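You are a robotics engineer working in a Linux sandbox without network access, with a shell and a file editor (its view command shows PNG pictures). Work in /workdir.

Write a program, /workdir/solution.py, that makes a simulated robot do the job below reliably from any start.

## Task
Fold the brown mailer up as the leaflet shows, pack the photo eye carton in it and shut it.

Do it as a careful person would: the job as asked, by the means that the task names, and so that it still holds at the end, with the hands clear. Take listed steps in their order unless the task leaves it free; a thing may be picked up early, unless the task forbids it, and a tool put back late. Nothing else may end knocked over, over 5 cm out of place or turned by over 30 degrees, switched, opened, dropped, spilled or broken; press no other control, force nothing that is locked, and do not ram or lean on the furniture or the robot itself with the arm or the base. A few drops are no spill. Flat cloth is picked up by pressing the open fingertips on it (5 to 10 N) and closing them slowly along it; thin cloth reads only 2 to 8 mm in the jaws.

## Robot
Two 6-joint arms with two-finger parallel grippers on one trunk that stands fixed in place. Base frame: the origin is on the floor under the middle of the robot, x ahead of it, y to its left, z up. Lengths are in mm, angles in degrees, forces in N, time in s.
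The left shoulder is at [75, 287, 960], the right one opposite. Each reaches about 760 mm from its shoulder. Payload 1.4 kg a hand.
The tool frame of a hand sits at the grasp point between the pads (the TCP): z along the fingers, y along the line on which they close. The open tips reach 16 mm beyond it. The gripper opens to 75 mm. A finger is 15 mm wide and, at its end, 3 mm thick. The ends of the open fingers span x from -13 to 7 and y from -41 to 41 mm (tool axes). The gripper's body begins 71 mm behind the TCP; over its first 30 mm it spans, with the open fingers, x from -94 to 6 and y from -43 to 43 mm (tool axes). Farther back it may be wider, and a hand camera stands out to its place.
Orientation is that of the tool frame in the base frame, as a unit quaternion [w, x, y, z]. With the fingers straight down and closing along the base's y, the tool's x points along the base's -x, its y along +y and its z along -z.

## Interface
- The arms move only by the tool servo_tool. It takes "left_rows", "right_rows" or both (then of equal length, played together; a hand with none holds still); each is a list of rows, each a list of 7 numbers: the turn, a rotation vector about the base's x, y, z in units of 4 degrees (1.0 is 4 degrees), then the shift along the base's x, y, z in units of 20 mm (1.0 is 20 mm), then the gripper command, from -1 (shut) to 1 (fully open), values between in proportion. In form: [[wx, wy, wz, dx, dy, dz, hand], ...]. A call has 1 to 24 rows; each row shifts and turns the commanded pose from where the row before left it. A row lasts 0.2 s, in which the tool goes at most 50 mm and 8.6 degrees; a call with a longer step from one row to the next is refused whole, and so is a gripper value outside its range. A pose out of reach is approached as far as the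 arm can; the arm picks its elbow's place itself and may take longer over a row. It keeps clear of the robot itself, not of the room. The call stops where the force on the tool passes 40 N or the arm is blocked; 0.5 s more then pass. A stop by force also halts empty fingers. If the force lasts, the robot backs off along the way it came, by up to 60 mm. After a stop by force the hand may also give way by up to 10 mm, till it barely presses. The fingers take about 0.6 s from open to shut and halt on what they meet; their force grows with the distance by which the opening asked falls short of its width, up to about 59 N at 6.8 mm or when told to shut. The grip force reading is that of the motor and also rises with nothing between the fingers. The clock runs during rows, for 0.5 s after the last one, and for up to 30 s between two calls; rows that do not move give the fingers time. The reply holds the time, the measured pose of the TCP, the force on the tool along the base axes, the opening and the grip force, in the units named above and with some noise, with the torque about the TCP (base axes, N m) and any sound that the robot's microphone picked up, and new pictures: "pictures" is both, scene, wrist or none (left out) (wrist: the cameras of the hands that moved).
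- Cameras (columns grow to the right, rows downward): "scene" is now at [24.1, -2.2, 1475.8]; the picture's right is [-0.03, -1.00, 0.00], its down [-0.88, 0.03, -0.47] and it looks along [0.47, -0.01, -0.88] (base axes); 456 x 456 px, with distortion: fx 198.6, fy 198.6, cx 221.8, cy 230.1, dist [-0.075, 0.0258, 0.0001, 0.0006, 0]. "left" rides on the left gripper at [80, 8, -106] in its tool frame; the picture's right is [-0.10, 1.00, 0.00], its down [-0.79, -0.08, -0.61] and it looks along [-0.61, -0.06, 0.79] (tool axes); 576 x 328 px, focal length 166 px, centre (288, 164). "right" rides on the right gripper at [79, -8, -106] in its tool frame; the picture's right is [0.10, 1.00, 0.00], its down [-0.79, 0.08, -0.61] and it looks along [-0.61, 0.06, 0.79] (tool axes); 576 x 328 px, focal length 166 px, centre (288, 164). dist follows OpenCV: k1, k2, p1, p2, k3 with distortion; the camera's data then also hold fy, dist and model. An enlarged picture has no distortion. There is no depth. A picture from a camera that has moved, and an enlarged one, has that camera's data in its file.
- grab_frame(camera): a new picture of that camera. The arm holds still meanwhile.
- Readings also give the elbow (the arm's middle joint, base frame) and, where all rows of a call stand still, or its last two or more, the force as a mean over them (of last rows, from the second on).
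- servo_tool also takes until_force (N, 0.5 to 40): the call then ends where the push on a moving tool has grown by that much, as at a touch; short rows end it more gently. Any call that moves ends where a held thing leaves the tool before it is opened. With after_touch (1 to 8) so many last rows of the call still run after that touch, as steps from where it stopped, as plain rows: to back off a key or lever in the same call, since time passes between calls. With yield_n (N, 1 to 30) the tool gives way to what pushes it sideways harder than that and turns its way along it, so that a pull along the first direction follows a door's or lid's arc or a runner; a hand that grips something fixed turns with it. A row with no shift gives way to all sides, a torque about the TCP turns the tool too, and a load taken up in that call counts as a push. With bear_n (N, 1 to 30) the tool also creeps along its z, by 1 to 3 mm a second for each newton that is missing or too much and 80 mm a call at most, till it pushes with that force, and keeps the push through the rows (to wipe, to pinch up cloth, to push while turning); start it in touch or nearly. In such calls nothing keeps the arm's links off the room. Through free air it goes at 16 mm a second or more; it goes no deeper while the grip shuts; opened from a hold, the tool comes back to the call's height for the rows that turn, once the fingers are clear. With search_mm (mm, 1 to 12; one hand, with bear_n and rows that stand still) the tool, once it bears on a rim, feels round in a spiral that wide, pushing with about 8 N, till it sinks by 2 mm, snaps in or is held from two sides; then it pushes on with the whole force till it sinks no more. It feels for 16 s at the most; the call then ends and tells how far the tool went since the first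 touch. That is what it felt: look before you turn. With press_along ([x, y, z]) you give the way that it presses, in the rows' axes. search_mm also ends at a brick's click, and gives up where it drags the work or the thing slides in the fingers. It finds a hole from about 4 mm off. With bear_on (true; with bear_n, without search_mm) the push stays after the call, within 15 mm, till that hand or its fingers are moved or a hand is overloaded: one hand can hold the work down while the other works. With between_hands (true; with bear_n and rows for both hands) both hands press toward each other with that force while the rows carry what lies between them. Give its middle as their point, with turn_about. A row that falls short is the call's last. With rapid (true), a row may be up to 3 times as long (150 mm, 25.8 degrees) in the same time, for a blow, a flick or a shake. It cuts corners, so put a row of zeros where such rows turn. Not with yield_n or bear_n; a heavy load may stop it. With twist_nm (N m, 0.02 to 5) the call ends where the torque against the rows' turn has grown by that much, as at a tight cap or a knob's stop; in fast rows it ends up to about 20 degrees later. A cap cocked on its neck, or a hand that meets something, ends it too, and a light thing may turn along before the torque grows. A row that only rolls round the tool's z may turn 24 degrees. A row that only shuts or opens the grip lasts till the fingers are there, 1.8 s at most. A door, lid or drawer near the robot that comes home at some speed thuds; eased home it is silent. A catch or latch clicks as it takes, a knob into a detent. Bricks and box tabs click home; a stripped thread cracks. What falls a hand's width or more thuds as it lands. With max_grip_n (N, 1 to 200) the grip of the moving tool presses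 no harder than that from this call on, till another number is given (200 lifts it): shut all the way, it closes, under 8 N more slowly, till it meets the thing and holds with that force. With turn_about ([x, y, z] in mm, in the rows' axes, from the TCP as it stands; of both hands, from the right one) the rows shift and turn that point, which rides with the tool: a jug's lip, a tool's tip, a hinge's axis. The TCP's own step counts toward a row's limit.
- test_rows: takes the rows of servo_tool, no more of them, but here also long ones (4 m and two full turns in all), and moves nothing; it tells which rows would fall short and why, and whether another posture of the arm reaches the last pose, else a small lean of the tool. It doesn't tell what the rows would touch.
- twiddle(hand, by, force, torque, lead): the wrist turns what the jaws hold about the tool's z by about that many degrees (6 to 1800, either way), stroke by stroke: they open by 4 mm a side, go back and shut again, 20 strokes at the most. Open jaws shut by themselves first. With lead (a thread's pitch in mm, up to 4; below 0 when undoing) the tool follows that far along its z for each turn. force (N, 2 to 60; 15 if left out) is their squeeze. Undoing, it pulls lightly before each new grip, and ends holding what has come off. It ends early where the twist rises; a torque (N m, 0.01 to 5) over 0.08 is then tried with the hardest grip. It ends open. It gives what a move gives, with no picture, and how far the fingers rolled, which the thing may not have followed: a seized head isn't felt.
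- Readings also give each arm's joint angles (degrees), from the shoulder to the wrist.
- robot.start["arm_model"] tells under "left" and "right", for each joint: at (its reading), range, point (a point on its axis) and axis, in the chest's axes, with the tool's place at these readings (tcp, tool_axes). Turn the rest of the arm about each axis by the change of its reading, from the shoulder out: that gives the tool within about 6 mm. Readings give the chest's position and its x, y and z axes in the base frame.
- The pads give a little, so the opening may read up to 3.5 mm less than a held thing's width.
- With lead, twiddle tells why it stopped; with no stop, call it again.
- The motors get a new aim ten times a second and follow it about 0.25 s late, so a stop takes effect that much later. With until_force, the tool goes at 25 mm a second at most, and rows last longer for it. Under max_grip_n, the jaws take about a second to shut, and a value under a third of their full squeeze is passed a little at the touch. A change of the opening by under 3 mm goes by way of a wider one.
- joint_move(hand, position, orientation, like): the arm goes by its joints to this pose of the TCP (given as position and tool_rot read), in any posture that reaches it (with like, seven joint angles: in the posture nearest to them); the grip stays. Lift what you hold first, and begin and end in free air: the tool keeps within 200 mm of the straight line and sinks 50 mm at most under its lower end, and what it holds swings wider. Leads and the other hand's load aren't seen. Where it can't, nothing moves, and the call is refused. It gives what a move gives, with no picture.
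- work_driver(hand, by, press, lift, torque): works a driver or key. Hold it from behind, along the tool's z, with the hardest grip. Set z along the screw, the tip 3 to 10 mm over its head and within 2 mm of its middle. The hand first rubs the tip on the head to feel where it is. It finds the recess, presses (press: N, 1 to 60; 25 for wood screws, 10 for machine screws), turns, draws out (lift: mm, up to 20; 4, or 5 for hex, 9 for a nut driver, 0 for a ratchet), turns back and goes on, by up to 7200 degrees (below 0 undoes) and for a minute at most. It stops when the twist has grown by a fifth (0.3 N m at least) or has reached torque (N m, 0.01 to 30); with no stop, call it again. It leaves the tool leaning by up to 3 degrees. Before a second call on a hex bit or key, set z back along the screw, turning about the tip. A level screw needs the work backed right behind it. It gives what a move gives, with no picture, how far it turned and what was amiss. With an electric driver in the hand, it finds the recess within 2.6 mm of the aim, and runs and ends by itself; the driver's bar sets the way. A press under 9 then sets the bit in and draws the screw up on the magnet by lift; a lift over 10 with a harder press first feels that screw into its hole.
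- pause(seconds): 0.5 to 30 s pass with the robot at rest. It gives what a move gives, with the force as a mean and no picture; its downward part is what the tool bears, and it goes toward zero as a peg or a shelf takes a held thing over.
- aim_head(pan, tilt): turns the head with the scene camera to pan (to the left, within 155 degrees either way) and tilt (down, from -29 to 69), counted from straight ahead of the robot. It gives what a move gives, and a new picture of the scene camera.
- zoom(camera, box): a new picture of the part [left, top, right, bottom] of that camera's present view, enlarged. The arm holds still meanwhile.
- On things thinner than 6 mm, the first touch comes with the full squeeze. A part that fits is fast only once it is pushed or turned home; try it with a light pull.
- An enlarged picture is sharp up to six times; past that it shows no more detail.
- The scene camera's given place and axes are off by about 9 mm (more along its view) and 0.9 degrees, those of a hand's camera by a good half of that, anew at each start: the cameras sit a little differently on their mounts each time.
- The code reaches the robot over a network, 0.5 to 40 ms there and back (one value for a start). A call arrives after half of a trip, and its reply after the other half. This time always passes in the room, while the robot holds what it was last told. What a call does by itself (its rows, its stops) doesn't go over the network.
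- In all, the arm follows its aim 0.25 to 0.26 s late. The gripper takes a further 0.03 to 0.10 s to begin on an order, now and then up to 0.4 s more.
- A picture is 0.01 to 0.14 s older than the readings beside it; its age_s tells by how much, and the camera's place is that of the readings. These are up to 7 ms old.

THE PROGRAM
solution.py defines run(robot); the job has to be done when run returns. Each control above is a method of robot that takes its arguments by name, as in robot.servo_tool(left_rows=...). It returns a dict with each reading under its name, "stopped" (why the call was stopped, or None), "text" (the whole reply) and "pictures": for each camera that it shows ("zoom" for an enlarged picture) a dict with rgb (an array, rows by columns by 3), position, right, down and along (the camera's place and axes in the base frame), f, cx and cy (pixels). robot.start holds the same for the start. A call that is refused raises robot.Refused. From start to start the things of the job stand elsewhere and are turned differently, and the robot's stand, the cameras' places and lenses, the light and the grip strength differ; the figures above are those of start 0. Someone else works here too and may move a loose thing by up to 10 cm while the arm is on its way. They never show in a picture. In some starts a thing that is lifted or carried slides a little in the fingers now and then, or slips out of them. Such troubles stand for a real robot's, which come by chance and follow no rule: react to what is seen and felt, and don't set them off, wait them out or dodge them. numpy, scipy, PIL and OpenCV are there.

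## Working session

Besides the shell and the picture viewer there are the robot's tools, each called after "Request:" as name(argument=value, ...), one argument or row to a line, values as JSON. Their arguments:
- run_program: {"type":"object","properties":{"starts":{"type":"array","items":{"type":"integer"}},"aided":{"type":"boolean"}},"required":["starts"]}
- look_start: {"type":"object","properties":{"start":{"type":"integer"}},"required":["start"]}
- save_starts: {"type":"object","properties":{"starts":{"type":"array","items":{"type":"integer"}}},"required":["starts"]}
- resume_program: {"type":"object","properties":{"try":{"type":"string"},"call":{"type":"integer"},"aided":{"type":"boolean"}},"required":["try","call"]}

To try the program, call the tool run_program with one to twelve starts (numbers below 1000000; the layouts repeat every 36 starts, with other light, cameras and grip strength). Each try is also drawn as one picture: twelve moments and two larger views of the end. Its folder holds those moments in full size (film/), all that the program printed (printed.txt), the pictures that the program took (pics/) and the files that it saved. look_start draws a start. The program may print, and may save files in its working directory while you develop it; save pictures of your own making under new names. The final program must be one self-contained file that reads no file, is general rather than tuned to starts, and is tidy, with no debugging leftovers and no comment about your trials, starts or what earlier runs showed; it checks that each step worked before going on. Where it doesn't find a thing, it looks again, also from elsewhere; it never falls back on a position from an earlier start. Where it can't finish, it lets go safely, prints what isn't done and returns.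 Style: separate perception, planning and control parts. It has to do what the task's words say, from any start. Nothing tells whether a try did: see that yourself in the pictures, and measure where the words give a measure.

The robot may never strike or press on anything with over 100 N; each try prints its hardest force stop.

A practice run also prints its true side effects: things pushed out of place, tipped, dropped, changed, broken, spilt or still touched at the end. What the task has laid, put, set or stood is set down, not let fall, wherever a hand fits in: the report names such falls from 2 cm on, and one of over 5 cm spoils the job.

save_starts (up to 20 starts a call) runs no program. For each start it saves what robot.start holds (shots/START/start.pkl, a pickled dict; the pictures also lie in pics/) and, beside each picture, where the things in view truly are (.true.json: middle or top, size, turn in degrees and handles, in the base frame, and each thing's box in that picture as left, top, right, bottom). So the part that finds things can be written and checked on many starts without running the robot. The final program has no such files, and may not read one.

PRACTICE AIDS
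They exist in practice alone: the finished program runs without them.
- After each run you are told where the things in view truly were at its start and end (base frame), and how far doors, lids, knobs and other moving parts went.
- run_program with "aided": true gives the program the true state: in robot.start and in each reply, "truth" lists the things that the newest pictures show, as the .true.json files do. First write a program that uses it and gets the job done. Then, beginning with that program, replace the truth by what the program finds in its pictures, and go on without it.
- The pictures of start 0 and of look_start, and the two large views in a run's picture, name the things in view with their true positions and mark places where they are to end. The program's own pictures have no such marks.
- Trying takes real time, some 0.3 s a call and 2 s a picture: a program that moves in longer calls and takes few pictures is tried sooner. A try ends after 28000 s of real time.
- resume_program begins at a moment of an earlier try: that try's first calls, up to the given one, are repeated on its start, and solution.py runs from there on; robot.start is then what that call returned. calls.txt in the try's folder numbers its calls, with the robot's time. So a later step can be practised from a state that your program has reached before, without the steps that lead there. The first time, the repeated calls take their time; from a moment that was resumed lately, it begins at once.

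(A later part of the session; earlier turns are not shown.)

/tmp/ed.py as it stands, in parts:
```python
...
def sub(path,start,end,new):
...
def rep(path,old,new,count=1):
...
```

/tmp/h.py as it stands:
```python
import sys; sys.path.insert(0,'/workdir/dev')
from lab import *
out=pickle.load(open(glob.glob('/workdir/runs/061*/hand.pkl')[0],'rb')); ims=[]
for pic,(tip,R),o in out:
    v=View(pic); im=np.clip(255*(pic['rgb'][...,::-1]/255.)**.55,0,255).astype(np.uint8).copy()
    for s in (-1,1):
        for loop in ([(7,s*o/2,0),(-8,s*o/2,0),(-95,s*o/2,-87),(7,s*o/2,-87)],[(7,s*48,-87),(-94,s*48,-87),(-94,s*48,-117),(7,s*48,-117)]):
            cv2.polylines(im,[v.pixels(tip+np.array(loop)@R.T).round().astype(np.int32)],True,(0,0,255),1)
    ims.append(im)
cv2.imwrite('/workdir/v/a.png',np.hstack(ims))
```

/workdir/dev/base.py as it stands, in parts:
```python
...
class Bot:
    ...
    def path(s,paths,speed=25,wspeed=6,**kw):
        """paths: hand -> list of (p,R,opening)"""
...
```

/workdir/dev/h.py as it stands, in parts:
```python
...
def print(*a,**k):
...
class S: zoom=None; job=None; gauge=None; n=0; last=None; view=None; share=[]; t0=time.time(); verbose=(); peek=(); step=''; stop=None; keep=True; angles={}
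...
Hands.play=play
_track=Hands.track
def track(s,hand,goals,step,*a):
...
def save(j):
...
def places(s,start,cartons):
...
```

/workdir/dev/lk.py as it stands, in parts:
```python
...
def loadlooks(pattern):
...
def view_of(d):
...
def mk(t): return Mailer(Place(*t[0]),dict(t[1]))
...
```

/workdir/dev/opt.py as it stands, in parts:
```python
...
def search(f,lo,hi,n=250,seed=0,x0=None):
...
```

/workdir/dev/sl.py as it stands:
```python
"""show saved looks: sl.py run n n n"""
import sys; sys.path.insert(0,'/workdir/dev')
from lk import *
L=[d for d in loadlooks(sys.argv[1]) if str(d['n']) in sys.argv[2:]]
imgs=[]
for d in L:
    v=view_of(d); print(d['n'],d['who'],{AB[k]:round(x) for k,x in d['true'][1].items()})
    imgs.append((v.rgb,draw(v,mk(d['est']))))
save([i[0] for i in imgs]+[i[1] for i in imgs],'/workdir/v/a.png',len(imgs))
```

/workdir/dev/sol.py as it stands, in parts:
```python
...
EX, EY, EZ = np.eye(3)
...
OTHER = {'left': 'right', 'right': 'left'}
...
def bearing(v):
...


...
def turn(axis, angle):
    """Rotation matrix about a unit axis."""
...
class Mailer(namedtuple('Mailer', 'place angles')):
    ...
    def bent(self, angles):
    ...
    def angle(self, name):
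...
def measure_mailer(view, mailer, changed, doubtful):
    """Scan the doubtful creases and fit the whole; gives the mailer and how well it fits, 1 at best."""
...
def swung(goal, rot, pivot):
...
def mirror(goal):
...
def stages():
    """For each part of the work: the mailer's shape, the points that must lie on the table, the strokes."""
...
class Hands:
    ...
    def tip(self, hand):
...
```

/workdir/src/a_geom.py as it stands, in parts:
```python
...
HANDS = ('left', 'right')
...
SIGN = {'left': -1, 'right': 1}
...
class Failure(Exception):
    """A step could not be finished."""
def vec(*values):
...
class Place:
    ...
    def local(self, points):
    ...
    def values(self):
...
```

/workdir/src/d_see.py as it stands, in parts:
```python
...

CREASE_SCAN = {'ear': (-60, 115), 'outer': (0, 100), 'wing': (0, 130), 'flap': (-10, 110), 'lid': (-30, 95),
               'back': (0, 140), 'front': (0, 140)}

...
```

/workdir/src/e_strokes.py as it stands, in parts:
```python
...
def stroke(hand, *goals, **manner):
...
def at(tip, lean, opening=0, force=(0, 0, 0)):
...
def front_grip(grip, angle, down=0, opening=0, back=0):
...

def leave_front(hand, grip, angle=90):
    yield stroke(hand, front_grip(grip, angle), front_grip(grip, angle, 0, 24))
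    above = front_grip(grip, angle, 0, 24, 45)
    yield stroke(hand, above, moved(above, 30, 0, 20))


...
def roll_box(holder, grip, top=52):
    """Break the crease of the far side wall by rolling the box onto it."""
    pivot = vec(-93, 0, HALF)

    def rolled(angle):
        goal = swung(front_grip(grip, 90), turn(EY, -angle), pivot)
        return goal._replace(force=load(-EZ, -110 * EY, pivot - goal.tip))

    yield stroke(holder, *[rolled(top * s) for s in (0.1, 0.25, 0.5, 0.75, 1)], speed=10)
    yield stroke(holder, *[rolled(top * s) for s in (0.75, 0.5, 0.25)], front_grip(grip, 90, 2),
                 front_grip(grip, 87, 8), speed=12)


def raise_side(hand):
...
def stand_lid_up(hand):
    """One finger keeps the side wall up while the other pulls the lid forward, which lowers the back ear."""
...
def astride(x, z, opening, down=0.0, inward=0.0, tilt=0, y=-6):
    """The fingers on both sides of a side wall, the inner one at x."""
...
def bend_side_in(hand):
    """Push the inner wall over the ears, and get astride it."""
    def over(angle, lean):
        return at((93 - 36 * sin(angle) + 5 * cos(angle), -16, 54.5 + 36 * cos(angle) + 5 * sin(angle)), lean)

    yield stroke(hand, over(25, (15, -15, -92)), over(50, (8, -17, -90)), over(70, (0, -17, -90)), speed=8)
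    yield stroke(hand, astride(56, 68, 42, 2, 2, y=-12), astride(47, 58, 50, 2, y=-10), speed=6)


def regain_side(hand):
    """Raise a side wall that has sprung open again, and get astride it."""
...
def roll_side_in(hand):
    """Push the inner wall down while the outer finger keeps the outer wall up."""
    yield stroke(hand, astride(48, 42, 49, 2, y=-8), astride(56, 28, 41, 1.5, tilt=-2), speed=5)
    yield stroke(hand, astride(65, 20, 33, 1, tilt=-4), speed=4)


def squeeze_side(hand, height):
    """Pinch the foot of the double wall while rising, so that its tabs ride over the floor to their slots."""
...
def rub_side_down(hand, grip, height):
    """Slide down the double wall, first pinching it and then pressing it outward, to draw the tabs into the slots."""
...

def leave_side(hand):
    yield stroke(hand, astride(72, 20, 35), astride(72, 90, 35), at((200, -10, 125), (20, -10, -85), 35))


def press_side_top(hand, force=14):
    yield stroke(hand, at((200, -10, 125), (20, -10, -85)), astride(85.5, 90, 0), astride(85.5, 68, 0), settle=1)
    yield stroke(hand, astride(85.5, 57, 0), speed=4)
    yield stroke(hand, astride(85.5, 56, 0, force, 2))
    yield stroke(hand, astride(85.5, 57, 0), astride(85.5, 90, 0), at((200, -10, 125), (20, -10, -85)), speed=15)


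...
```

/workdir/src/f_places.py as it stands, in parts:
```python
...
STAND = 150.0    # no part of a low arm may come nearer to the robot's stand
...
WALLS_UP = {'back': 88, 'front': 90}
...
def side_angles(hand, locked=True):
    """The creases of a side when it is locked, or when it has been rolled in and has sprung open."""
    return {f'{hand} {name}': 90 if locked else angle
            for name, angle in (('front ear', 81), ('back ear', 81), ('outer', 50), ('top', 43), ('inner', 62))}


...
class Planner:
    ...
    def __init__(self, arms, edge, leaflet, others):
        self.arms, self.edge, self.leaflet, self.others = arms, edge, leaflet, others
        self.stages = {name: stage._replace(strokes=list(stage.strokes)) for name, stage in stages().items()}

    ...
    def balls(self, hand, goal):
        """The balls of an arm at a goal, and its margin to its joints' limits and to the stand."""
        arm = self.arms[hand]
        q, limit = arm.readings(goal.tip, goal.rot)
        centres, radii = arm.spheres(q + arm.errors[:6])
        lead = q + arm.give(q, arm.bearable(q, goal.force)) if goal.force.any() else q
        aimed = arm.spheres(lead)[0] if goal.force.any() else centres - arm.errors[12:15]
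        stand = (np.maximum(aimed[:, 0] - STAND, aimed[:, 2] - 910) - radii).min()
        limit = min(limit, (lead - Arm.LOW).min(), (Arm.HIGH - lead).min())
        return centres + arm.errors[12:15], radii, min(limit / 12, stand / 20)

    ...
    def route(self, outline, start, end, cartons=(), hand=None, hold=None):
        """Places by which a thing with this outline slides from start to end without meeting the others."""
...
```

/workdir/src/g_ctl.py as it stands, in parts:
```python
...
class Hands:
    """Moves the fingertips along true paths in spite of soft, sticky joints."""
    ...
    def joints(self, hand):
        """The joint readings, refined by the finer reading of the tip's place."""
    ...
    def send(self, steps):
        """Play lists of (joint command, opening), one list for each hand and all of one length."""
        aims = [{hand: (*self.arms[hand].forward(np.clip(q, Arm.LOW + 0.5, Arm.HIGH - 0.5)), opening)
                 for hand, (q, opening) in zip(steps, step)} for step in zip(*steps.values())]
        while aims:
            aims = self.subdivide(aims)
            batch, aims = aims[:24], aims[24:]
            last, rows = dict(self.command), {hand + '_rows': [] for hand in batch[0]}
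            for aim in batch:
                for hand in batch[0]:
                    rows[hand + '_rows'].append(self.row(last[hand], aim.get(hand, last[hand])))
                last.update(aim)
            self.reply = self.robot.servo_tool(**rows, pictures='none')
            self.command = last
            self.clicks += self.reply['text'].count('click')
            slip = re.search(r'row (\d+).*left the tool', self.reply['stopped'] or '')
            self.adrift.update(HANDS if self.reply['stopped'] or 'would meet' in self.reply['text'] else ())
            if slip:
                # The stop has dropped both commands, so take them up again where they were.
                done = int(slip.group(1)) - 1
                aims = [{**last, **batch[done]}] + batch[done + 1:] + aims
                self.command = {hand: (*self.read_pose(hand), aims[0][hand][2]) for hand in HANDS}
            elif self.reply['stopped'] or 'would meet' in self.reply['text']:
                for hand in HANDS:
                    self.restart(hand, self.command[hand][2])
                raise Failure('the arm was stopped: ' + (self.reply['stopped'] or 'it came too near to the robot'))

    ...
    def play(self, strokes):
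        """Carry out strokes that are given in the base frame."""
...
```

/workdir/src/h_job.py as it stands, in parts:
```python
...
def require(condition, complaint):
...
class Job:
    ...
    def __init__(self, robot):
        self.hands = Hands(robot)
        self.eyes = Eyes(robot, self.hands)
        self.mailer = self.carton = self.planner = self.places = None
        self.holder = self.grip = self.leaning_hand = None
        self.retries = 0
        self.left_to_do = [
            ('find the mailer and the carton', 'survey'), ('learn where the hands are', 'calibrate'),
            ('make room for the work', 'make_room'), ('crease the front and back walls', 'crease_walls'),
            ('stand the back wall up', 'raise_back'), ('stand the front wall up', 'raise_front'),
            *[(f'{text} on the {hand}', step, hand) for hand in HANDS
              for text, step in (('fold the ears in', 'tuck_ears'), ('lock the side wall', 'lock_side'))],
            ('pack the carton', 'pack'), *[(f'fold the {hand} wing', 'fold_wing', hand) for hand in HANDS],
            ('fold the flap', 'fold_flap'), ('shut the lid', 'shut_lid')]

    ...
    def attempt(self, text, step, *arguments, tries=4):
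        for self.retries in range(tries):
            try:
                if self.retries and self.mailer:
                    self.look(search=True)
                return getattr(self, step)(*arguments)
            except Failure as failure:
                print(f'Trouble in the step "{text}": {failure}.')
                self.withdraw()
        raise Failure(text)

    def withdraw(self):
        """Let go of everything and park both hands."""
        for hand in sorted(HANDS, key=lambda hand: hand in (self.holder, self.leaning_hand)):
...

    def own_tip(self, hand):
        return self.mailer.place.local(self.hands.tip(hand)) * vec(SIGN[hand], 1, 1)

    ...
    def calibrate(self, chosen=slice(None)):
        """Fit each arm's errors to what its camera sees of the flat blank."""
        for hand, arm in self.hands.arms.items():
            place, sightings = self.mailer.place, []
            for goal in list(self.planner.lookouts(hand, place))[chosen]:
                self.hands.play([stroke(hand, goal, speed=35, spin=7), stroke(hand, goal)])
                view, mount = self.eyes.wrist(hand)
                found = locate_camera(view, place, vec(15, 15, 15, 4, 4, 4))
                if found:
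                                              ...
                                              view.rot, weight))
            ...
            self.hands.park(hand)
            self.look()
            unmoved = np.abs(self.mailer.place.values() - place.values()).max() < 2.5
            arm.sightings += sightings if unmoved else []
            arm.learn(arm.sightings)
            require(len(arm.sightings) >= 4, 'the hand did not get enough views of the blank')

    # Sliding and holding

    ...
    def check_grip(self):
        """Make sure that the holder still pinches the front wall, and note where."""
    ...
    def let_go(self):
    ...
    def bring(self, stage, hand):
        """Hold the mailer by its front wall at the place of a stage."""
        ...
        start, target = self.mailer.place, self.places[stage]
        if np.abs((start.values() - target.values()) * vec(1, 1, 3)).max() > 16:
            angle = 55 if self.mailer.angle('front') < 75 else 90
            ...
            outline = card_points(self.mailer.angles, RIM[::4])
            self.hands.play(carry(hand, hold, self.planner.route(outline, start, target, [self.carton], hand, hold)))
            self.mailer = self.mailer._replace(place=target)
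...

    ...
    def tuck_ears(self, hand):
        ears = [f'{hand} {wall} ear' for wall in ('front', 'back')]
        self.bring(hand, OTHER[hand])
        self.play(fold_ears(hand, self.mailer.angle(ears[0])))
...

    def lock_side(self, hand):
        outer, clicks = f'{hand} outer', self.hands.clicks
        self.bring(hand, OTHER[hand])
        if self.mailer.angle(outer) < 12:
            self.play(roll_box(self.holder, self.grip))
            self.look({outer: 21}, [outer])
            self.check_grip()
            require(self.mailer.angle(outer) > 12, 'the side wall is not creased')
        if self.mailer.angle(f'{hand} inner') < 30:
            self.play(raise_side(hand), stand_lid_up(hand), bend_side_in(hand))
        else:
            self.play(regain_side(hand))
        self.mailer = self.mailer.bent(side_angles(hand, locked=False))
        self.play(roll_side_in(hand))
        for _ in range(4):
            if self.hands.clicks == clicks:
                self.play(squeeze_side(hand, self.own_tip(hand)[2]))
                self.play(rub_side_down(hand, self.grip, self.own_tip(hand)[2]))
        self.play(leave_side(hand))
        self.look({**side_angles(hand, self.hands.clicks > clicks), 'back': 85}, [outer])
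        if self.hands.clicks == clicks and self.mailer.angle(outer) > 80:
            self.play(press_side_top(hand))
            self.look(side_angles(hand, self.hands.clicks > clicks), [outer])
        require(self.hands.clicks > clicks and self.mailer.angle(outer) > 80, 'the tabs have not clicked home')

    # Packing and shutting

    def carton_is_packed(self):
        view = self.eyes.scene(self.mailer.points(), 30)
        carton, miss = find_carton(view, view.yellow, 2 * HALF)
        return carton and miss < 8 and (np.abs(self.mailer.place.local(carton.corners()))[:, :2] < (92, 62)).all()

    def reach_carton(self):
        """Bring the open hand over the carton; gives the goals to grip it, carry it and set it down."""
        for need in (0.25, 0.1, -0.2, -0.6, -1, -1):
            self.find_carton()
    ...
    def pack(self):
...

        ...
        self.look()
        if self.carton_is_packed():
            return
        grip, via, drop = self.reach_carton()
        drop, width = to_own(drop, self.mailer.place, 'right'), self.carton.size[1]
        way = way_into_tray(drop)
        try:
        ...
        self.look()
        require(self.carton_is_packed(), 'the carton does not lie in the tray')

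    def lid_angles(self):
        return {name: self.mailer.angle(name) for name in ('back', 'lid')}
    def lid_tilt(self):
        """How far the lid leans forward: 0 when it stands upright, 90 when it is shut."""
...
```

```bash
cd /workdir; for d in $(ls -dv runs/13[1-9]*); do echo $d; cut -c1-150 $d/log.txt; done
```

```text
runs/131_start49
== #206 lock_side_l t311
 #207 r [-18.8 -55.7 137.2] e [-2.9  0.8 -1.1] 1d o2.3 g52 f7 B=73 LF=86 dM[-47.2   0.5]-0
 #209 r [ 66.6 -61.1  25.9] e [ 4.2 -3.4  0.9] 2d o2.3 g52 f9 B=73 LF=81 dM[ 5.8 -3.7]-1
#211 look lock_side 0.85 err[0.1 0.3]-0.1 mv[ 6. -4.]-1 Lo19/?
 #214 l [218.8   6.3  15. ] e [ 0.8 -1.7  0. ] 0d o0.0 g36 f4 
 #215 l [180.4   6.8  39.6] e [ 0.4 -1.2 -0.4] 0d o0.0 g35 f3 Lo=30 Lt=2 B=73 LF=81 LB=78 dM[-0.1 -0.4]0
 #217 l [95.6 -2.1 95.5] e [-2.4 -2.1 -0. ] 2d o0.0 g36 f5 Lo=87 Lt=5 Li=4 LF=89 LB=89 B=73 dM[-0.2 -0.8]0
 #219 l [105.1  71.2  90.7] e [ 1.6 -2.2 -2.3] 2d o74.8 g0 f4 Lo=86 Lt=5 Li=4 LF=89 LB=88 B=73 dM[ 0.2 -0. ]-0
 #221 l [106.2  14.7  93.3] e [2.6 9.3 0.3] 2d o74.8 g0 f4 Lo=85 Lt=5 Li=5 LF=89 LB=89 B=93 dM[-0.2 -0.4]0
 #223 l [100.5 -18.4  90.7] e [ 3.5 -2.4 -4.3] 2d o0.1 g38 f5 Lo=86 Lt=3 Li=3 LF=89 LB=89 B=89 dM[-0.  -0.6]0
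 #225 l [ 71.4 -18.4  69.8] e [10.5 -2.4 -1.7] 3d o0.1 g38 f7 Lo=90 Lt=52 Li=10 B=88 LF=90 LB=90 dM[ 0.1 -0.6]0
 #227 l [ 67.4 -12.2  57.5] e [-4.6 -2.2 -0.5] 1d o49.8 g0 f4 Lo=90 Lt=80 Li=10 B=88 LF=90 LB=90 dM[ 0.1 -0.6]0
 #229 l [ 70.8 -12.5  55. ] e [-5.7 -6.5 27. ] 1d o41.4 g2 f21 Lo=90 Lt=86 Li=6 B=88 LF=90 LB=90 dM[ 0.1 -0.6]0
 #231 l [ 74.8 -12.7  54.4] e [-6.7 -6.7 34.4] 2d o33.3 g2 f24 Lo=90 Lt=90 Li=4 B=88 LF=90 LB=90 dM[ 0.1 -0.6]0
 #233 l [ 86.  -10.6  60.7] e [-4.5 -4.6  3.3] 1d o8.1 g0 f1 Lo=71 Lt=92 Li=7 B=88 LF=87 LB=87 dM[ 0.1 -0.6]0
 #235 l [ 97.9 -10.5  57.1] e [ 5.4 -4.5 10.5] 2d o11.8 g0 f11 Lo=58 Lt=102 Li=8 B=88 LF=86 LB=86 dM[ 0.2 -0.4]0
 #237 l [102.6 -10.5  57.6] e [15.6 -4.5 36.6] 4d o25.6 g0 f19 Lo=59 Lt=101 Li=9 LF=93 LB=93 B=87 dM[ 0.1 -0.3]0
 #240 l [86.3 -4.8 62.8] e [-4.2  1.2  2.2] 1d o8.5 g0 f2 Lo=67 Lt=93 Li=6 B=86 LF=87 LB=86 dM[0.5 0.1]0
 #242 l [101.2  -7.5  56.7] e [ 8.7 -1.5  7.9] 2d o11.7 g0 f10 Lo=52 Lt=104 Li=8 B=87 LF=84 LB=84 dM[ 0.7 -0. ]0
 #244 l [104.5  -8.3  57.2] e [17.5 -2.3 36.2] 4d o24.8 g0 f21 Lo=54 Lt=104 Li=8 LF=92 LB=92 B=87 dM[ 0.6 -0.1]0
 #247 l [87.9 -3.2 62.9] e [-2.6  2.8  2.7] 1d o8.4 g0 f1 Lo=64 Lt=95 Li=6 B=86 LF=86 LB=86 dM[ 0.7 -0. ]0
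 #249 l [130.3 -17.1  37.2] e [ 37.8 -11.1 -11.7] 9d o11.3 g0 f4 Lo=64 Lt=66 B=83 LF=86 LB=84 dM[2.6 0.3]-0
 #251 l [121.4 -14.6  24.3] e [34.4 -8.6  3.3] 7d o24.8 g0 f5 Lo=90 Lt=61 B=82 LF=90 LB=90 dM[2.8 0.2]-0
 #253 l [110.6 -10.9  24.5] e [20.1 -4.9 -2.8] 5d o7.1 g0 f4 Lo=90 Lt=61 B=82 LF=90 LB=90 dM[3.2 0.9]-0
   #255 ! stopped in row 6 (left hand): the force on the tool passed its limit at 40 N (the readings are from after the 
Trouble in the step "lock the side wall on the left": the arm was stopped: stopped in row 6 (left hand): the force on the tool passed its limit at 40 
GAVE UP lock the side wall on the left Lo=50 Lt=61 Li=1 F=82 B=82 Lw=1 LF=81 LB=80 Ro=0 Rt=0 Ri=-0 lid=0 RF=-8 RB=-18 flap=-0 Rw=1
track 0.0
calls 261 real 416s cpu 3s sim 487s
runs/132_start51
== #199 lock_side_l t256
 #200 r [-15.8 -56.5 134.1] e [-1. -0. -4.] 1d o2.6 g60 f9 Lt=4 Li=2 B=72 LB=77 dM[-51.8   1.9]-1
 #202 r [ 70.2 -60.4  29. ] e [ 7.4 -2.7  5.1] 3d o2.6 g60 f9 Lo=11 B=76 LF=79 dM[ 5.6 -3.4]-1
#207 look lock_side 0.42 0.41 0.45 0.45 err[1.2 4.2]-2.5 mv[ 5. -3.]-1 Lo17/11
 #209 l [219.7   8.3  14.1] e [ 1.7  0.3 -0.9] 1d o0.0 g46 f3 
 #210 l [181.8   7.8  39.5] e [ 1.8 -0.2 -0.5] 0d o0.0 g46 f3 Lo=18 Lt=2 Li=2 B=76 LF=79 LB=77 dM[-1.2 -4.1]2
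 #212 l [105.   -1.3  92.7] e [ 7.  -1.3 -2.8] 1d o0.0 g46 f4 Lo=76 Lt=4 Li=3 LF=88 LB=87 B=84 dM[-0.6 -3.4]2
 #214 l [112.   83.7  91. ] e [ 8.5 10.4 -1.9] 3d o74.6 g0 f6 Lo=69 Lt=3 Li=2 B=92 LB=89 dM[ 5.7 -3.4]2
 #216 l [126.6  45.   94.3] e [23.  39.6  1.3] 9d o73.9 g0 f14 Lo=68 Lt=4 Li=4 B=92 LB=89 dM[  0.6 -20.4]11
 #218 l [103.1 -15.4  90.6] e [ 6.1  0.6 -4.4] 2d o0.2 g40 f4 Lo=71 Lt=4 Li=3 B=90 LF=89 LB=88 dM[ 9.3 -7. ]2
 #220 l [80.7 -5.2 77. ] e [19.8 10.8  5.5] 4d o0.2 g40 f11 Lo=90 Lt=7 Li=6 LF=90 LB=90 B=89 dM[14.2 -0.1]-2
 #222 l [91.9  3.3 71.4] e [19.9 13.3 13.4] 6d o49.0 g0 f18 Lo=90 Lt=10 Li=10 B=88 LF=90 LB=90 dM[27.1  4.3]-4
 #224 l [99.6 -2.6 35. ] e [23.1  3.4  7. ] 5d o40.7 g0 f13 Lo=90 Lt=23 Li=7 B=86 LF=90 LB=90 dM[26.4  0.5]-2
 #226 l [102.9  -3.4  24.4] e [21.4  2.6  4.4] 4d o32.4 g0 f10 Lo=90 Lt=24 Li=8 B=86 LF=90 LB=90 dM[26.4  0.5]-2
 #228 l [99.  -4.5 27.5] e [8.5 1.5 0.1] 2d o7.8 g0 f1 Lo=90 Lt=14 Li=4 B=85 LF=90 LB=90 dM[25.3 -0.5]-1
 #230 l [124.  -15.9   3.3] e [ 31.5  -9.9 -10.2] 7d o11.5 g0 f2 Lo=86 Lt=13 Li=3 B=85 LF=89 LB=89 dM[26.6  1.6]-2
 #232 l [108.7 -10.8  16. ] e [21.7 -4.8 -5. ] 4d o26.4 g0 f5 Lo=90 Lt=17 Li=5 B=85 LF=90 LB=90 dM[26.8  1.9]-2
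 #234 l [100.   -7.6  19. ] e [ 9.5 -1.6 -0. ] 2d o8.0 g0 f1 Lo=90 Lt=16 Li=5 B=85 LF=90 LB=90 dM[26.7  2.2]-2
 #236 l [116.3 -15.5   3.3] e [23.8 -9.5 -1.8] 5d o11.8 g0 f6 Lo=88 Lt=13 Li=3 B=85 LF=89 LB=89 dM[26.9  2.1]-2
 #238 l [107.2  -9.8  18. ] e [20.2 -3.8 -3. ] 4d o26.1 g0 f4 Lo=90 Lt=17 Li=5 B=85 LF=90 LB=90 dM[26.9  2.1]-2
 #240 l [98.7 -6.7 22.3] e [ 8.2 -0.7  1.2] 2d o8.4 g0 f3 Lo=90 Lt=16 Li=5 B=85 LF=90 LB=90 dM[26.9  2.1]-2
 #242 l [121.5 -15.2   3.2] e [29.  -9.2 -5.1] 6d o11.3 g0 f5 Lo=86 Lt=13 Li=4 B=85 LF=89 LB=89 dM[26.9  2.1]-2
 #244 l [108.4 -10.5  17. ] e [21.4 -4.5 -4. ] 5d o25.7 g0 f4 Lo=90 Lt=16 Li=4 B=85 LF=90 LB=90 dM[27.   2.2]-2
 #246 l [98.4 -7.8 21.4] e [ 7.9 -1.8  1.4] 2d o7.4 g0 f1 Lo=90 Lt=16 Li=5 B=85 LF=90 LB=90 dM[27.   2.2]-2
 #248 l [121.  -18.1   3.3] e [ 28.5 -12.1  -4. ] 6d o11.9 g0 f8 Lo=86 Lt=13 Li=3 B=85 LF=89 LB=89 dM[27.3  2. ]-2
 #250 l [107.2 -11.2  16.3] e [20.2 -5.2 -4.7] 4d o25.5 g0 f5 Lo=90 Lt=18 Li=5 B=85 LF=90 LB=90 dM[27.3  2. ]-2
 #252 l [203.2  -6.5 126.3] e [3.2 3.5 1.3] 2d o34.6 g0 f3 Lt=9 B=85 LF=85 dM[26.8  2.2]-2
#257 look lock_side -0.27 -0.28 0.59 0.52 err[0.1 0.6]-0.1 mv[27.  2.]-2 B85/85 LF82/85 LB82/? Lo9/? Lt40/9 Li61/1
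Trouble in the step "lock the side wall on the left": the tabs have not clicked home.
GAVE UP lock the side wall on the left Lo=50 Lt=9 Li=1 F=82 B=84 lid=-0 flap=-0 Lw=0 LF=80 LB=82 Ro=1 Rt=0 Ri=0 Rw=1 RF=-7 RB=-13
track 0.0
calls 261 real 390s cpu 13s sim 441s
```

```bash
cd /workdir && python3 dev/sl.py 130_start51 199 205 >/dev/null; cp v/a.png v/a1.png; python3 dev/sl.py 130_start48 254 260 > /dev/null; cp v/a.png v/a2.png; python3 -c "
from PIL import Image
a=Image.open('v/a1.png');b=Image.open('v/a2.png');h=a.height//2
im=Image.new('RGB',(a.width+b.width,a.height));im.paste(a,(0,0));im.paste(b,(a.width,0));im.resize((1500,750)).save('v/a.png')"; grep -h "look lock_side" runs/12*_start*/log.txt runs/130*/log.txt | grep -v " B[0-9]" | cut -c1-110
```

```text
#202 look lock_side 0.89 err[-0.1  0.4]-0.1 mv[ 4. -4.]-1 Lo21/?
#200 look lock_side 0.89 err[0.2 1. ]-0.2 mv[ 3. -4.]-1 Lo20/?
#201 look lock_side 0.89 err[0.9 1.8]-0.1 mv[ 3. -4.]-1 Lo18/?
#251 look lock_side 0.89 err[-1.2  0.7]0.5 mv[-4. -3.]1 Ro19/?
#210 look lock_side 0.91 err[-0.4  1.4]0.3 mv[ 4. -3.]-1 Lo19/?
#259 look lock_side 0.88 err[-1.   0.2]0.6 mv[-2. -1.]1 Ro17/?
#213 look lock_side 0.86 err[0.4 1.2]-0.2 mv[ 1. -3.]-0 Lo20/?
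#230 look lock_side 0.91 err[-0.3  0.5]-0.0 mv[ 5. -3.]-1 Lo21/?
#283 look lock_side 0.86 err[-1.7  1.1]0.1 mv[ 0. -0.]1 Ro17/?
#221 look lock_side 0.86 err[0.  1.8]0.2 mv[ 4. -5.]-1 Lo19/?
#274 look lock_side 0.83 err[-2.1  1.1]0.3 mv[-2. -3.]1 Ro18/?
#209 look lock_side 0.96 err[-0.5  0.1]0.0 mv[ 2. -1.]0 Lo20/?
#257 look lock_side 0.65 err[-0.9  0.6]0.5 mv[-2. -2.]1 Ro19/?
#209 look lock_side 0.91 err[-0.4  1. ]-0.2 mv[ 1. -3.]-2 Lo17/?
#266 look lock_side 0.71 err[-1.2  1.9]0.0 mv[-1. -4.]2 Ro18/?
#208 look lock_side 0.92 err[-0.5 -0.1]-0.3 mv[ 5. -3.]-2 Lo18/?
#260 look lock_side 0.42 0.39 0.46 0.48 err[-1.4  1.4]0.8 mv[-2. -7.]1 Ro11/?
#209 look lock_side 0.86 err[0.2 0.5]-0.2 mv[ 6. -4.]-1 Lo19/?
#342 look lock_side 0.88 err[-0.3  0.9]0.0 mv[-6. -2.]1 Ro20/?
#205 look lock_side 0.37 0.44 0.47 0.40 err[2.  4.2]-2.4 mv[ 5. -4.]-1 Lo14/10
#255 look lock_side 0.57 0.52 0.57 0.58 err[-0.2  0.8]-0.1 mv[ 4. -5.]-1 Lo13/50 Lt42/10
#297 look lock_side 0.61 err[0.7 1.1]-0.0 mv[ 5. -5.]-1 Lo19/50 Lt42/10
#212 look lock_side 0.88 err[-0.2  0.5]-0.3 mv[ 3. -2.]-1 Lo19/?
#262 look lock_side 0.92 err[-1.2  0.6]0.3 mv[-1. -3.]2 Ro16/?
```

View /workdir/v/a.png

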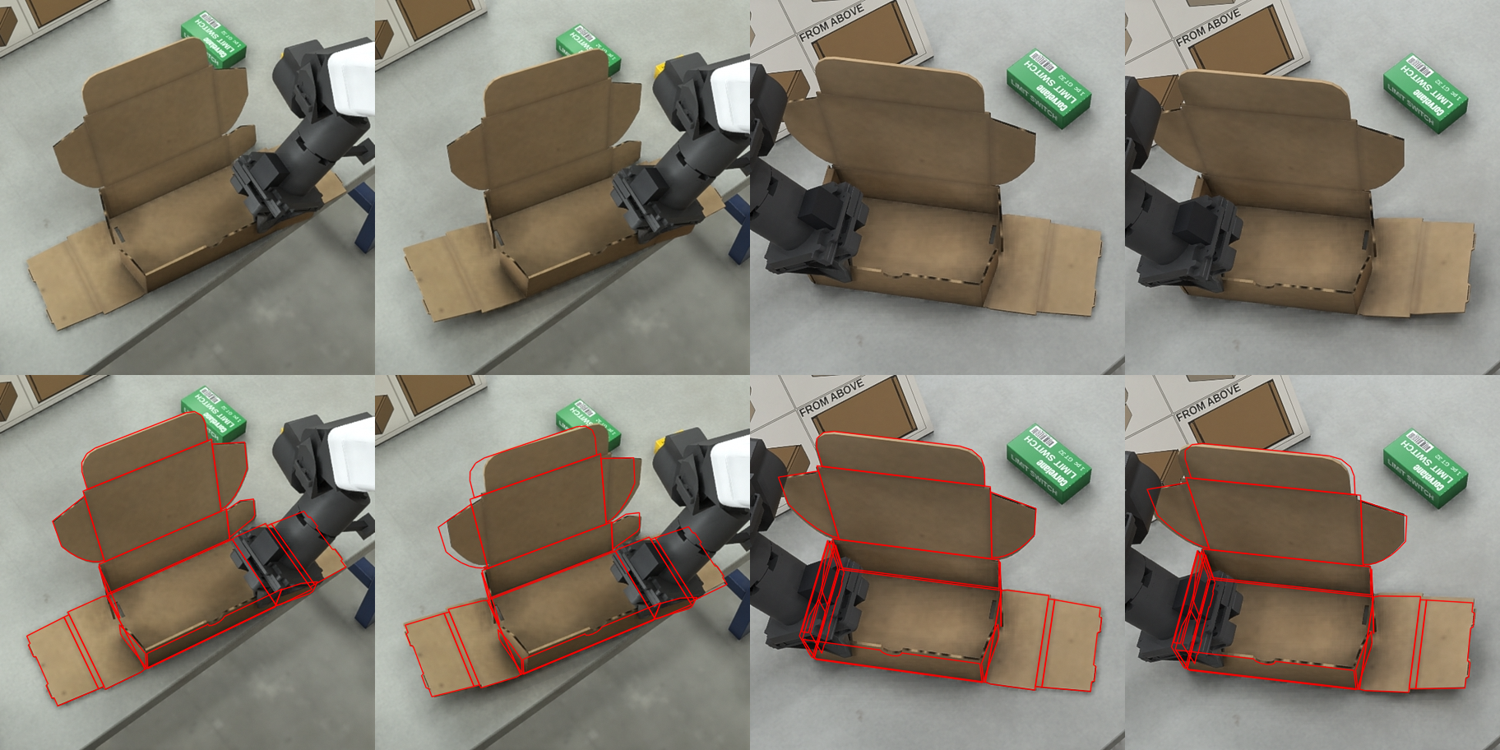

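```bash
cd /workdir && grep -h "heard" runs/12*/log.txt runs/130*/log.txt | sed 's/.*heard//' | sort | uniq -c; grep places runs/130_start40/log.txt; python3 dev/sl.py 130_start40 172 181 195; grep -h -E "look raise_front.* F1" runs/12*/log.txt runs/130*/log.txt | cut -c1-90; grep -h "^track" runs/130*/log.txt
```

```text
     21 : click, click
places d259 1 sc(386,103,-47) wa(410,81,-59) le(470,12,-59) ri(398,177,-89) li(398,117,-89) 0.6
places d259 0 sc(386,103,-47) wa(410,81,-59) le(470,12,-59) ri(398,177,-89) li(398,117,-89) 0.6
172 raise_front {'Lo': 0, 'Lt': 0, 'Ro': 0, 'Rt': 0, 'Ri': 0, 'F': 126, 'B': 85, 'lid': 1, 'Lw': 0, 'LF': 0, 'RF': 0, 'LB': -13, 'RB': -13}
181 attempt {'Lo': 0, 'Lt': 0, 'Li': 0, 'lid': 1, 'flap': 0, 'Lw': 0, 'LF': 0, 'LB': -13}
195 pinch_front {'Lo': 0, 'Lt': 0, 'Ro': 2, 'Rt': 0, 'Ri': 0, 'F': 96, 'B': 80, 'lid': 0, 'Rw': 1, 'LF': 0, 'RF': 1, 'LB': -13, 'RB': -13}
#216 look raise_front 0.86 err[-1.   0.4]-0.3 mv[3. 3.]2 F131/104
#227 look raise_front 0.90 err[-1.   0.1]-0.2 mv[2. 1.]-0 F129/133
#163 look raise_front 0.87 err[0.1 1. ]0.3 mv[1. 1.]0 F127/130
#174 look raise_front 0.89 err[-0.1  0.8]0.4 mv[ 1. -2.]4 F128/131
#172 look raise_front 0.85 err[-0.3  0.3]-0.0 mv[2. 3.]5 F125/126
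#175 look raise_front 0.92 err[0.2 0.6]0.0 mv[ 1. -0.]4 F129/130
#189 look raise_front 0.88 err[0.2 0.8]-0.1 mv[1. 0.]2 F128/132
#181 look raise_front 0.90 err[0.2 0.8]0.2 mv[ 2. -2.]4 F129/132
#173 look raise_front 0.90 err[0.2 0. ]0.0 mv[-1. -1.]3 F130/132
#163 look raise_front 0.88 err[0.4 0.7]-0.3 mv[1. 2.]3 F127/130
#170 look raise_front 0.89 err[-0.4 -0.3]-0.1 mv[2. 1.]2 F129/131
#168 look raise_front 0.92 err[-0.1  0.7]-0.3 mv[ 2. -1.]2 F129/132
#163 look raise_front 0.89 err[0.3 0.4]-0.2 mv[2. 1.]1 F129/132
#173 look raise_front 0.89 err[-0.1  0.4]-0.1 mv[1. 2.]3 F128/131
track 7.0 raise_back:l32
track 9.0
track 3.0
track 3.0 raise_back:l33
track 4.0
track 8.0
track 7.0 raise_back:l32
track 4.0
track 9.0 raise_back:l33
track 8.0 raise_back:l33
track 9.0 raise_back:l35
track 7.0
```

View /workdir/v/a.png

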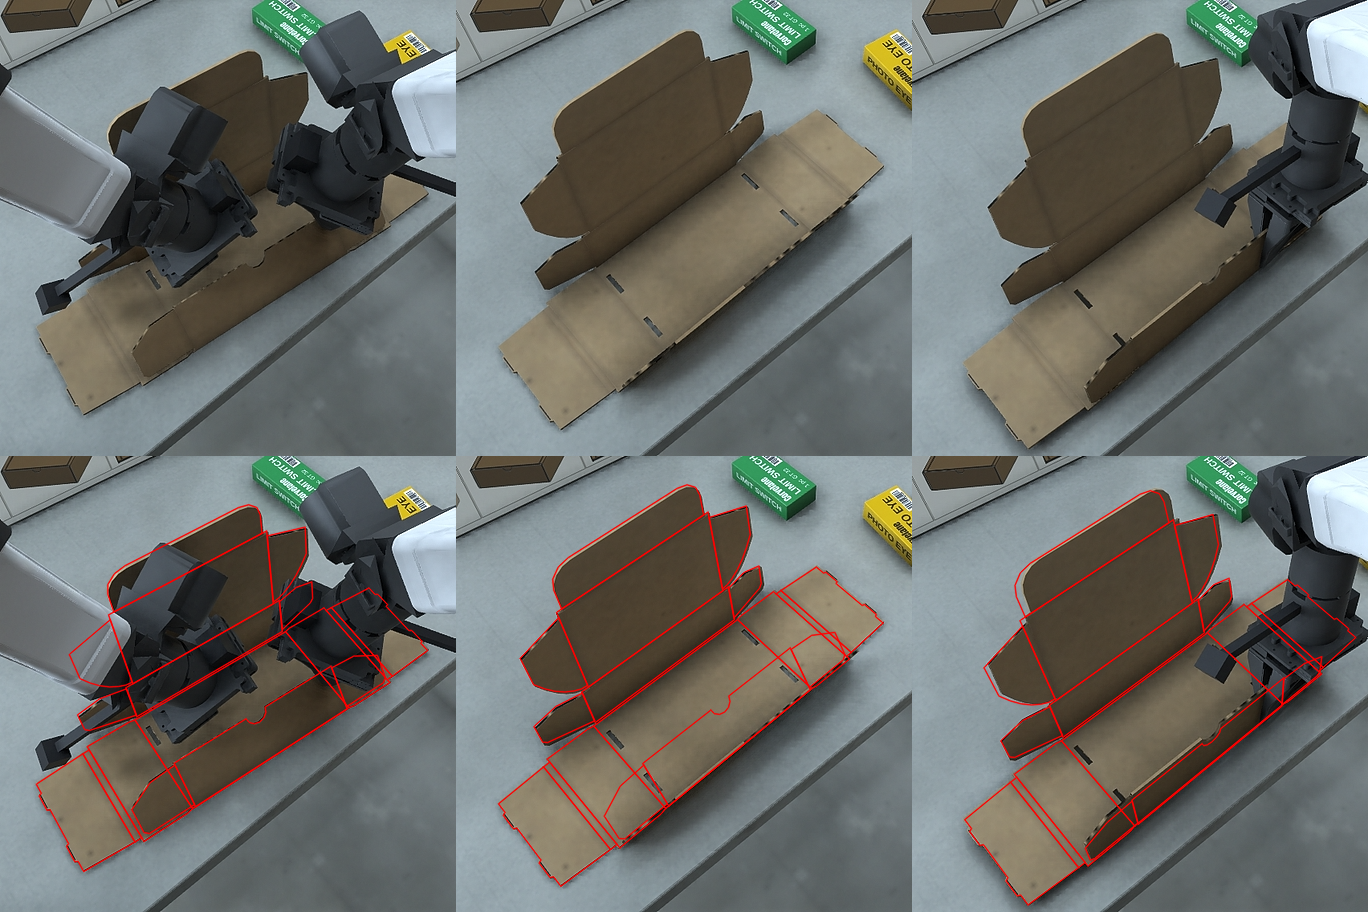

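```bash
cd /workdir && cat > dev/tclear.py <<'EOF'
import sys; sys.path.insert(0,'/workdir/dev')
from sol import *
def body(g):
    P=[(x,y,-d) for x in np.linspace(-94,6,11) for y in np.linspace(-43,43,9) for d in (87,102,117)]
    P+=[(x,y,-d) for x in np.linspace(-80,-10,5) for y in np.linspace(-35,35,5) for d in (140,170)]
    P+=[(x,y,-d) for x in (65,105) for y in (-21,21) for d in (110,145)]
    return g.tip+np.array(P)@g.rot.T
def clear(hand,g,o,rot=0):
    g=g if hand=='right' else mirror(g); o=o if hand=='left' else mirror(o)
    g=swung(g,turn(EZ,rot),o.tip)
    return cdist(body(g),body(o)).min()
if __name__=='__main__':
  for name,st in stages().items():
    now={}
    for it in st.strokes:
        for h,gs in it.paths.items():
            for k,g in enumerate(gs):
                o=it.paths[OTHER[h]][min(k,len(it.paths[OTHER[h]])-1)] if OTHER[h] in it.paths else now.get(OTHER[h])
                if o is not None:
                    c=[clear(h,g,o,r) for r in (-5,0,5)]
                    if min(c)<24: print(name,h[0],g.tip.round(),(-g.rot[:,2]).round(2),f'hd{bearing(g.rot[:,0]):.0f} f{np.linalg.norm(g.force[:3]):.0f}','other',o.tip.round(),np.round(c))
        now.update({h:gs[-1] for h,gs in it.paths.items()})
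EOF
python3 dev/tclear.py
```

```text
walls r [ 80. -27.  37.] [ 0.32 -0.32  0.89] hd-39 f4 other [38. 15.  2.] [23. 27. 30.]
walls r [ 80. -25.  35.] [ 0.32 -0.32  0.89] hd-39 f8 other [38. 15.  2.] [22. 26. 30.]
walls r [ 80. -22.  32.] [ 0.32 -0.32  0.89] hd-39 f12 other [38. 15.  2.] [21. 25. 28.]
walls r [ 80. -21.  31.] [ 0.37 -0.16  0.92] hd-25 f14 other [38. 15.  2.] [20. 25. 28.]
walls r [ 80. -18.  27.] [ 0.37 -0.16  0.92] hd-25 f18 other [38. 15.  2.] [20. 23. 26.]
walls r [ 80. -20.  29.] [ 0.37 -0.16  0.92] hd-25 f8 other [38. 15.  2.] [20. 24. 27.]
walls r [ 80. -22.  32.] [ 0.32 -0.32  0.89] hd-39 f7 other [38. 15.  2.] [21. 25. 28.]
```

```bash
cd /workdir && grep -n "class Failure" -A3 src/a_geom.py && cat > /tmp/e2.py <<'EOF'
import sys; sys.path.insert(0,'/workdir/dev')
from ed import *
E='src/e_strokes.py'; J='src/h_job.py'; G='src/g_ctl.py'; F='src/f_places.py'; D='src/d_see.py'
rep(E,'''    yield stroke(holder, *[rolled(top * s) for s in (0.75, 0.5, 0.25)], front_grip(grip, 90, 2),
                 front_grip(grip, 87, 8), speed=12)
''','''    yield stroke(holder, *[rolled(top * s) for s in (0.75, 0.5, 0.25)], front_grip(grip, 90, 2), speed=12)
    yield from pinch_anew(holder, grip, 88)
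''')
rep(E,'''def leave_front(hand''','''def pinch_anew(hand, grip, angle):
    """Loosen the pinch for a moment, so that a mailer that has turned in the fingers lies flat again."""
    yield stroke(hand, front_grip(grip, angle), *[front_grip(grip, angle, 0, 12)] * 3)
    yield stroke(hand, *[front_grip(grip, angle)] * 3)
    yield stroke(hand, front_grip(grip, angle - 1, 8))


def leave_front(hand''')
rep(E,"astride(56, 68, 42, 2, 2, y=-12), astride(47, 58, 50, 2, y=-10), speed=6)","astride(57, 68, 46, 2, 2, y=-12), astride(49, 58, 56, 2, y=-10), speed=6)")
rep(E,"yield stroke(hand, astride(48, 42, 49, 2, y=-8), astride(56, 28, 41, 1.5, tilt=-2), speed=5)","yield stroke(hand, astride(47, 47, 56, 2, y=-8), astride(50, 38, 48, 2), astride(56, 28, 41, 1.5, tilt=-2), speed=5)")
rep(F,"(('front ear', 81), ('back ear', 81), ('outer', 50), ('top', 43), ('inner', 62))}","(('front ear', 81), ('back ear', 81), ('outer', 50), ('top', 25), ('inner', 60))}")
rep(D,'''CREASE_SCAN = {'ear': (-60, 115), 'outer': (0, 100), 'wing': (0, 130), 'flap': (-10, 110), 'lid': (-30, 95),
               'back': (0, 140), 'front': (0, 140)}''','''CREASE_SCAN = {'ear': (-60, 115), 'outer': (0, 100), 'inner': (-25, 110), 'wing': (0, 130), 'flap': (-10, 110),
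               'lid': (-30, 95), 'back': (0, 105), 'front': (0, 105)}''')
sub(J,"    def lock_side(self, hand):","    # Packing and shutting",'''    def lock_side(self, hand):
        def clicks():
            return self.hands.clicks - self.clicks_before

        def look():
            self.look({**side_angles(hand, clicks() > 0), 'back': 85}, [outer] if clicks() else [inner, outer])
            return self.mailer.angle(outer) > 80

        outer, top, inner = (f'{hand} {name}' for name in ('outer', 'top', 'inner'))
        if self.retries and look() and clicks():
            return
        self.clicks_before = self.hands.clicks
        self.bring(hand, OTHER[hand])
        for _ in range(2):
            if self.mailer.angle(outer) < 14:
                self.play(roll_box(self.holder, self.grip))
                self.look({outer: 20}, [outer])
                self.check_grip()
        require(self.mailer.angle(outer) > 10, 'the side wall is not creased')
        if self.mailer.angle(top) + self.mailer.angle(inner) < 35:
            self.play(raise_side(hand), stand_lid_up(hand), bend_side_in(hand))
        else:
            self.play(regain_side(hand))
        self.play(roll_side_in(hand))
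        for _ in range(4):
            if clicks() < 2 and self.own_tip(hand)[2] < 40:
                self.play(squeeze_side(hand, self.own_tip(hand)[2]))
                self.play(rub_side_down(hand, self.grip, self.own_tip(hand)[2]))
        self.play(leave_side(hand) if self.own_tip(hand)[2] < 40 else lift_off_side(hand))
        if look() and clicks() < 2:
            self.play(press_side_top(hand))
            look()
        require(clicks() and self.mailer.angle(outer) > 80, 'the tabs have not clicked home')

''')
rep(J,"        ears = [f'{hand} {wall} ear' for wall in ('front', 'back')]\n","        ears, self.clicks_before = [f'{hand} {wall} ear' for wall in ('front', 'back')], self.hands.clicks\n")
rep(J,"        self.retries = 0\n","        self.retries = self.clicks_before = 0\n")
sub(E,"def leave_side(hand):","def press_side_top",'''def leave_side(hand, height=20):
    opening = 35 if height < 40 else 60
    yield stroke(hand, astride(89.5 - opening / 2, height, opening), astride(89.5 - opening / 2, 90, opening),
                 at((200, -10, 125), (20, -10, -85), opening))


''')
rep(J,"self.play(leave_side(hand) if self.own_tip(hand)[2] < 40 else lift_off_side(hand))","self.play(leave_side(hand, self.own_tip(hand)[2]))")
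rep(J,'''                if self.retries and self.mailer:
                    self.look(search=True)
''','''                if self.retries and self.mailer:
                    self.mailer = self.mailer.bent({wall: min(self.mailer.angle(wall), 90) for wall in WALLS_UP})
                    self.look(doubtful=['front'], search=True)
''')
rep(J,'''                self.withdraw()
        raise Failure(text)''','''                self.withdraw()
                if isinstance(failure, TooNear) and self.places:
                    self.planner.stand += 10
                    self.places, _ = self.planner.places(self.mailer.place, self.cartons())
        raise Failure(text)''')
rep(J,'''    def own_tip(self, hand):''','''    def cartons(self):
        """The carton, as long as it lies on the table."""
        return [self.carton] if self.carton else []

    def distance_from(self, stage):
        return np.abs((self.mailer.place.values() - self.places[stage].values()) * vec(1, 1, 3)).max()

    def own_tip(self, hand):''')
rep(J,"        if np.abs((start.values() - target.values()) * vec(1, 1, 3)).max() > 16:","        if self.distance_from(stage) > (9 if self.retries else 16):")
rep(J,"self.planner.route(outline, start, target, [self.carton], hand, hold)","self.planner.route(outline, start, target, self.cartons(), hand, hold)")
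rep(J,'''            self.look()
            self.leaning_hand = hand
''','''            self.look()
            if self.distance_from('lid') > 30 and self.lid_tilt() < 30:
                self.bring('lid', 'left')
                self.let_go()
                self.look()
            self.leaning_hand = hand
''')
rep(J,'''        if self.carton_is_packed():
            return
''','''        if self.carton_is_packed():
            self.carton = None
            return
''')
rep(J,'''        require(self.carton_is_packed(), 'the carton does not lie in the tray')
''','''        require(self.carton_is_packed(), 'the carton does not lie in the tray')
        self.carton = None
''')
rep(F,"        self.arms, self.edge, self.leaflet, self.others = arms, edge, leaflet, others\n","        self.arms, self.edge, self.leaflet, self.others, self.stand = arms, edge, leaflet, others, STAND\n")
rep(F,"aimed[:, 0] - STAND,","aimed[:, 0] - self.stand,")
rep(G,'''                raise Failure('the arm was stopped: ' + (self.reply['stopped'] or 'it came too near to the robot'))''','''                raise Failure(self.reply['stopped']) if self.reply['stopped'] else TooNear('an arm came too near to the robot')''')
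s=open('src/a_geom.py').read()
import re
m=re.search(r'class Failure\(Exception\):\n.*\n',s)
s=s[:m.end()]+'\n\nclass TooNear(Failure):\n    """The robot has refused a pose that lies too near to its own body."""\n'+s[m.end():]
open('src/a_geom.py','w').write(s)
H='dev/h.py'
rep(H,"_track=Hands.track","""_send=Hands.send
def send(s,steps):
    try: _send(s,steps)
    except Failure:
        if S.job.mailer:
            M=S.job.mailer.place
            for h in HANDS: f=vec(SIGN[h],1,1); print('   stop',h[0],M.local(s.tip(h))*f,'F',np.array(s.reply[h+'_ft_force'])@M.rot*f,'q',s.joints(h).round(),'in',sys._getframe(1).f_code.co_name)
        raise
Hands.send=send
_track=Hands.track""")
EOF
python3 /tmp/e2.py && python3 build.py && cat dev/lk.py | head -40
```

```text
27:class Failure(Exception):
28-    """A step could not be finished."""
29-
30-
2360 lines
"""offline access to saved looks"""
import sys,pickle,glob
sys.path.insert(0,'/workdir/dev')
import sol
from sol import *
from h import AB
def loadlooks(pattern):
    out=[]
    for f in sorted(glob.glob(f'/workdir/runs/{pattern}/looks.pkl')):
        with open(f,'rb') as fh:
            while True:
                try: d=pickle.load(fh)
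                except EOFError: break
                d['run']=f.split('/')[-2]; out.append(d)
    return out
def view_of(d):
    pic={**d['pic'],'rgb':cv2.imdecode(d['pic']['rgb'],1)}
    v=View(pic); v.position=d['position']; v.rot=d['rot']
    old=np.unpackbits(d['hidden'])[:v.light.size].reshape(v.light.shape)>0
    v.hidden=old&~(shrunk((v.light<0.56)&(v.strength<0.15),5)&~v.hidden) if d['run']<'112' else old
    return v
def mk(t): return Mailer(Place(*t[0]),dict(t[1]))
def draw(v,m,img=None,col=(255,0,0),k=1):
    img=cv2.resize(v.rgb,None,fx=k,fy=k,interpolation=cv2.INTER_CUBIC) if img is None else img
    for face in card_faces(m)[::2]:
        cv2.polylines(img,[np.round(((v.pixels(face)+0.5)*k-0.5)*16).astype(np.int32)],True,col,1,cv2.LINE_AA,4)
    return img
def save(imgs,path,cols=3):
    h=max(i.shape[0] for i in imgs); w=max(i.shape[1] for i in imgs)
    rows=(len(imgs)+cols-1)//cols; out=np.zeros((rows*h,cols*w,3),np.uint8)
    for n,i in enumerate(imgs): out[n//cols*h:n//cols*h+i.shape[0],n%cols*w:n%cols*w+i.shape[1]]=i
    cv2.imwrite(path,out[...,::-1])
```

```bash
cd /workdir && cat > dev/tside.py <<'EOF'
import sys; sys.path.insert(0,'/workdir/dev')
from lk import *
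for run,ns,hand in (('130_start51',(229,275,316),'left'),('130_start49',(237,279,209,206),'left'),('130_start47',(298,),'right'),('132_start51',(257,),'left')):
  for d in loadlooks(run):
    if d['n'] in ns:
        v=view_of(d); m=mk(d['est']); ex=side_angles(hand,False)
        r,q=measure_mailer(v,m.bent(ex),tuple(ex),[f'{hand} inner',f'{hand} outer'])
        print(run,d['n'],f'{q:.2f}',*[f"{n}{r.angle(hand+' '+n):.0f}/{d['true'][1].get(hand+' '+n,-99):.0f}" for n in ('outer','top','inner')])
for d in loadlooks('130_start40'):
    if d['n'] in (181,185,199,200):
        v=view_of(d); m=mk(d['est']); r,q=measure_mailer(v,m.bent({'front':90}),(),['front']); print(d['n'],q,r.angle('front'),m.angle('front'),d['true'][1].get('front'))
EOF
python3 dev/tside.py
```

```text
130_start51 229 0.95 outer48/50 top26/10 inner-13/1
130_start51 275 0.81 outer49/51 top26/10 inner-13/1
130_start51 316 0.87 outer49/51 top23/10 inner-11/1
130_start49 206 0.84 outer-2/-99 top24/0 inner-24/-0
130_start49 209 0.87 outer16/-99 top25/1 inner-24/0
130_start49 237 0.60 outer49/36 top25/64 inner1/2
130_start49 279 0.79 outer51/51 top27/47 inner22/0
130_start47 298 0.68 outer48/47 top28/57 inner36/5
132_start51 257 0.83 outer49/-99 top25/9 inner-13/1
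181 0.5879730525286858 69.33798236378685 125.4055456208667 None
185 0.5831707137821762 69.39090623753486 125.34417822946817 None
199 0.8731062039657286 69.58990137961983 91.78077075294514 None
200 0.8461794776238953 69.67078770884177 91.82823649415981 None
```

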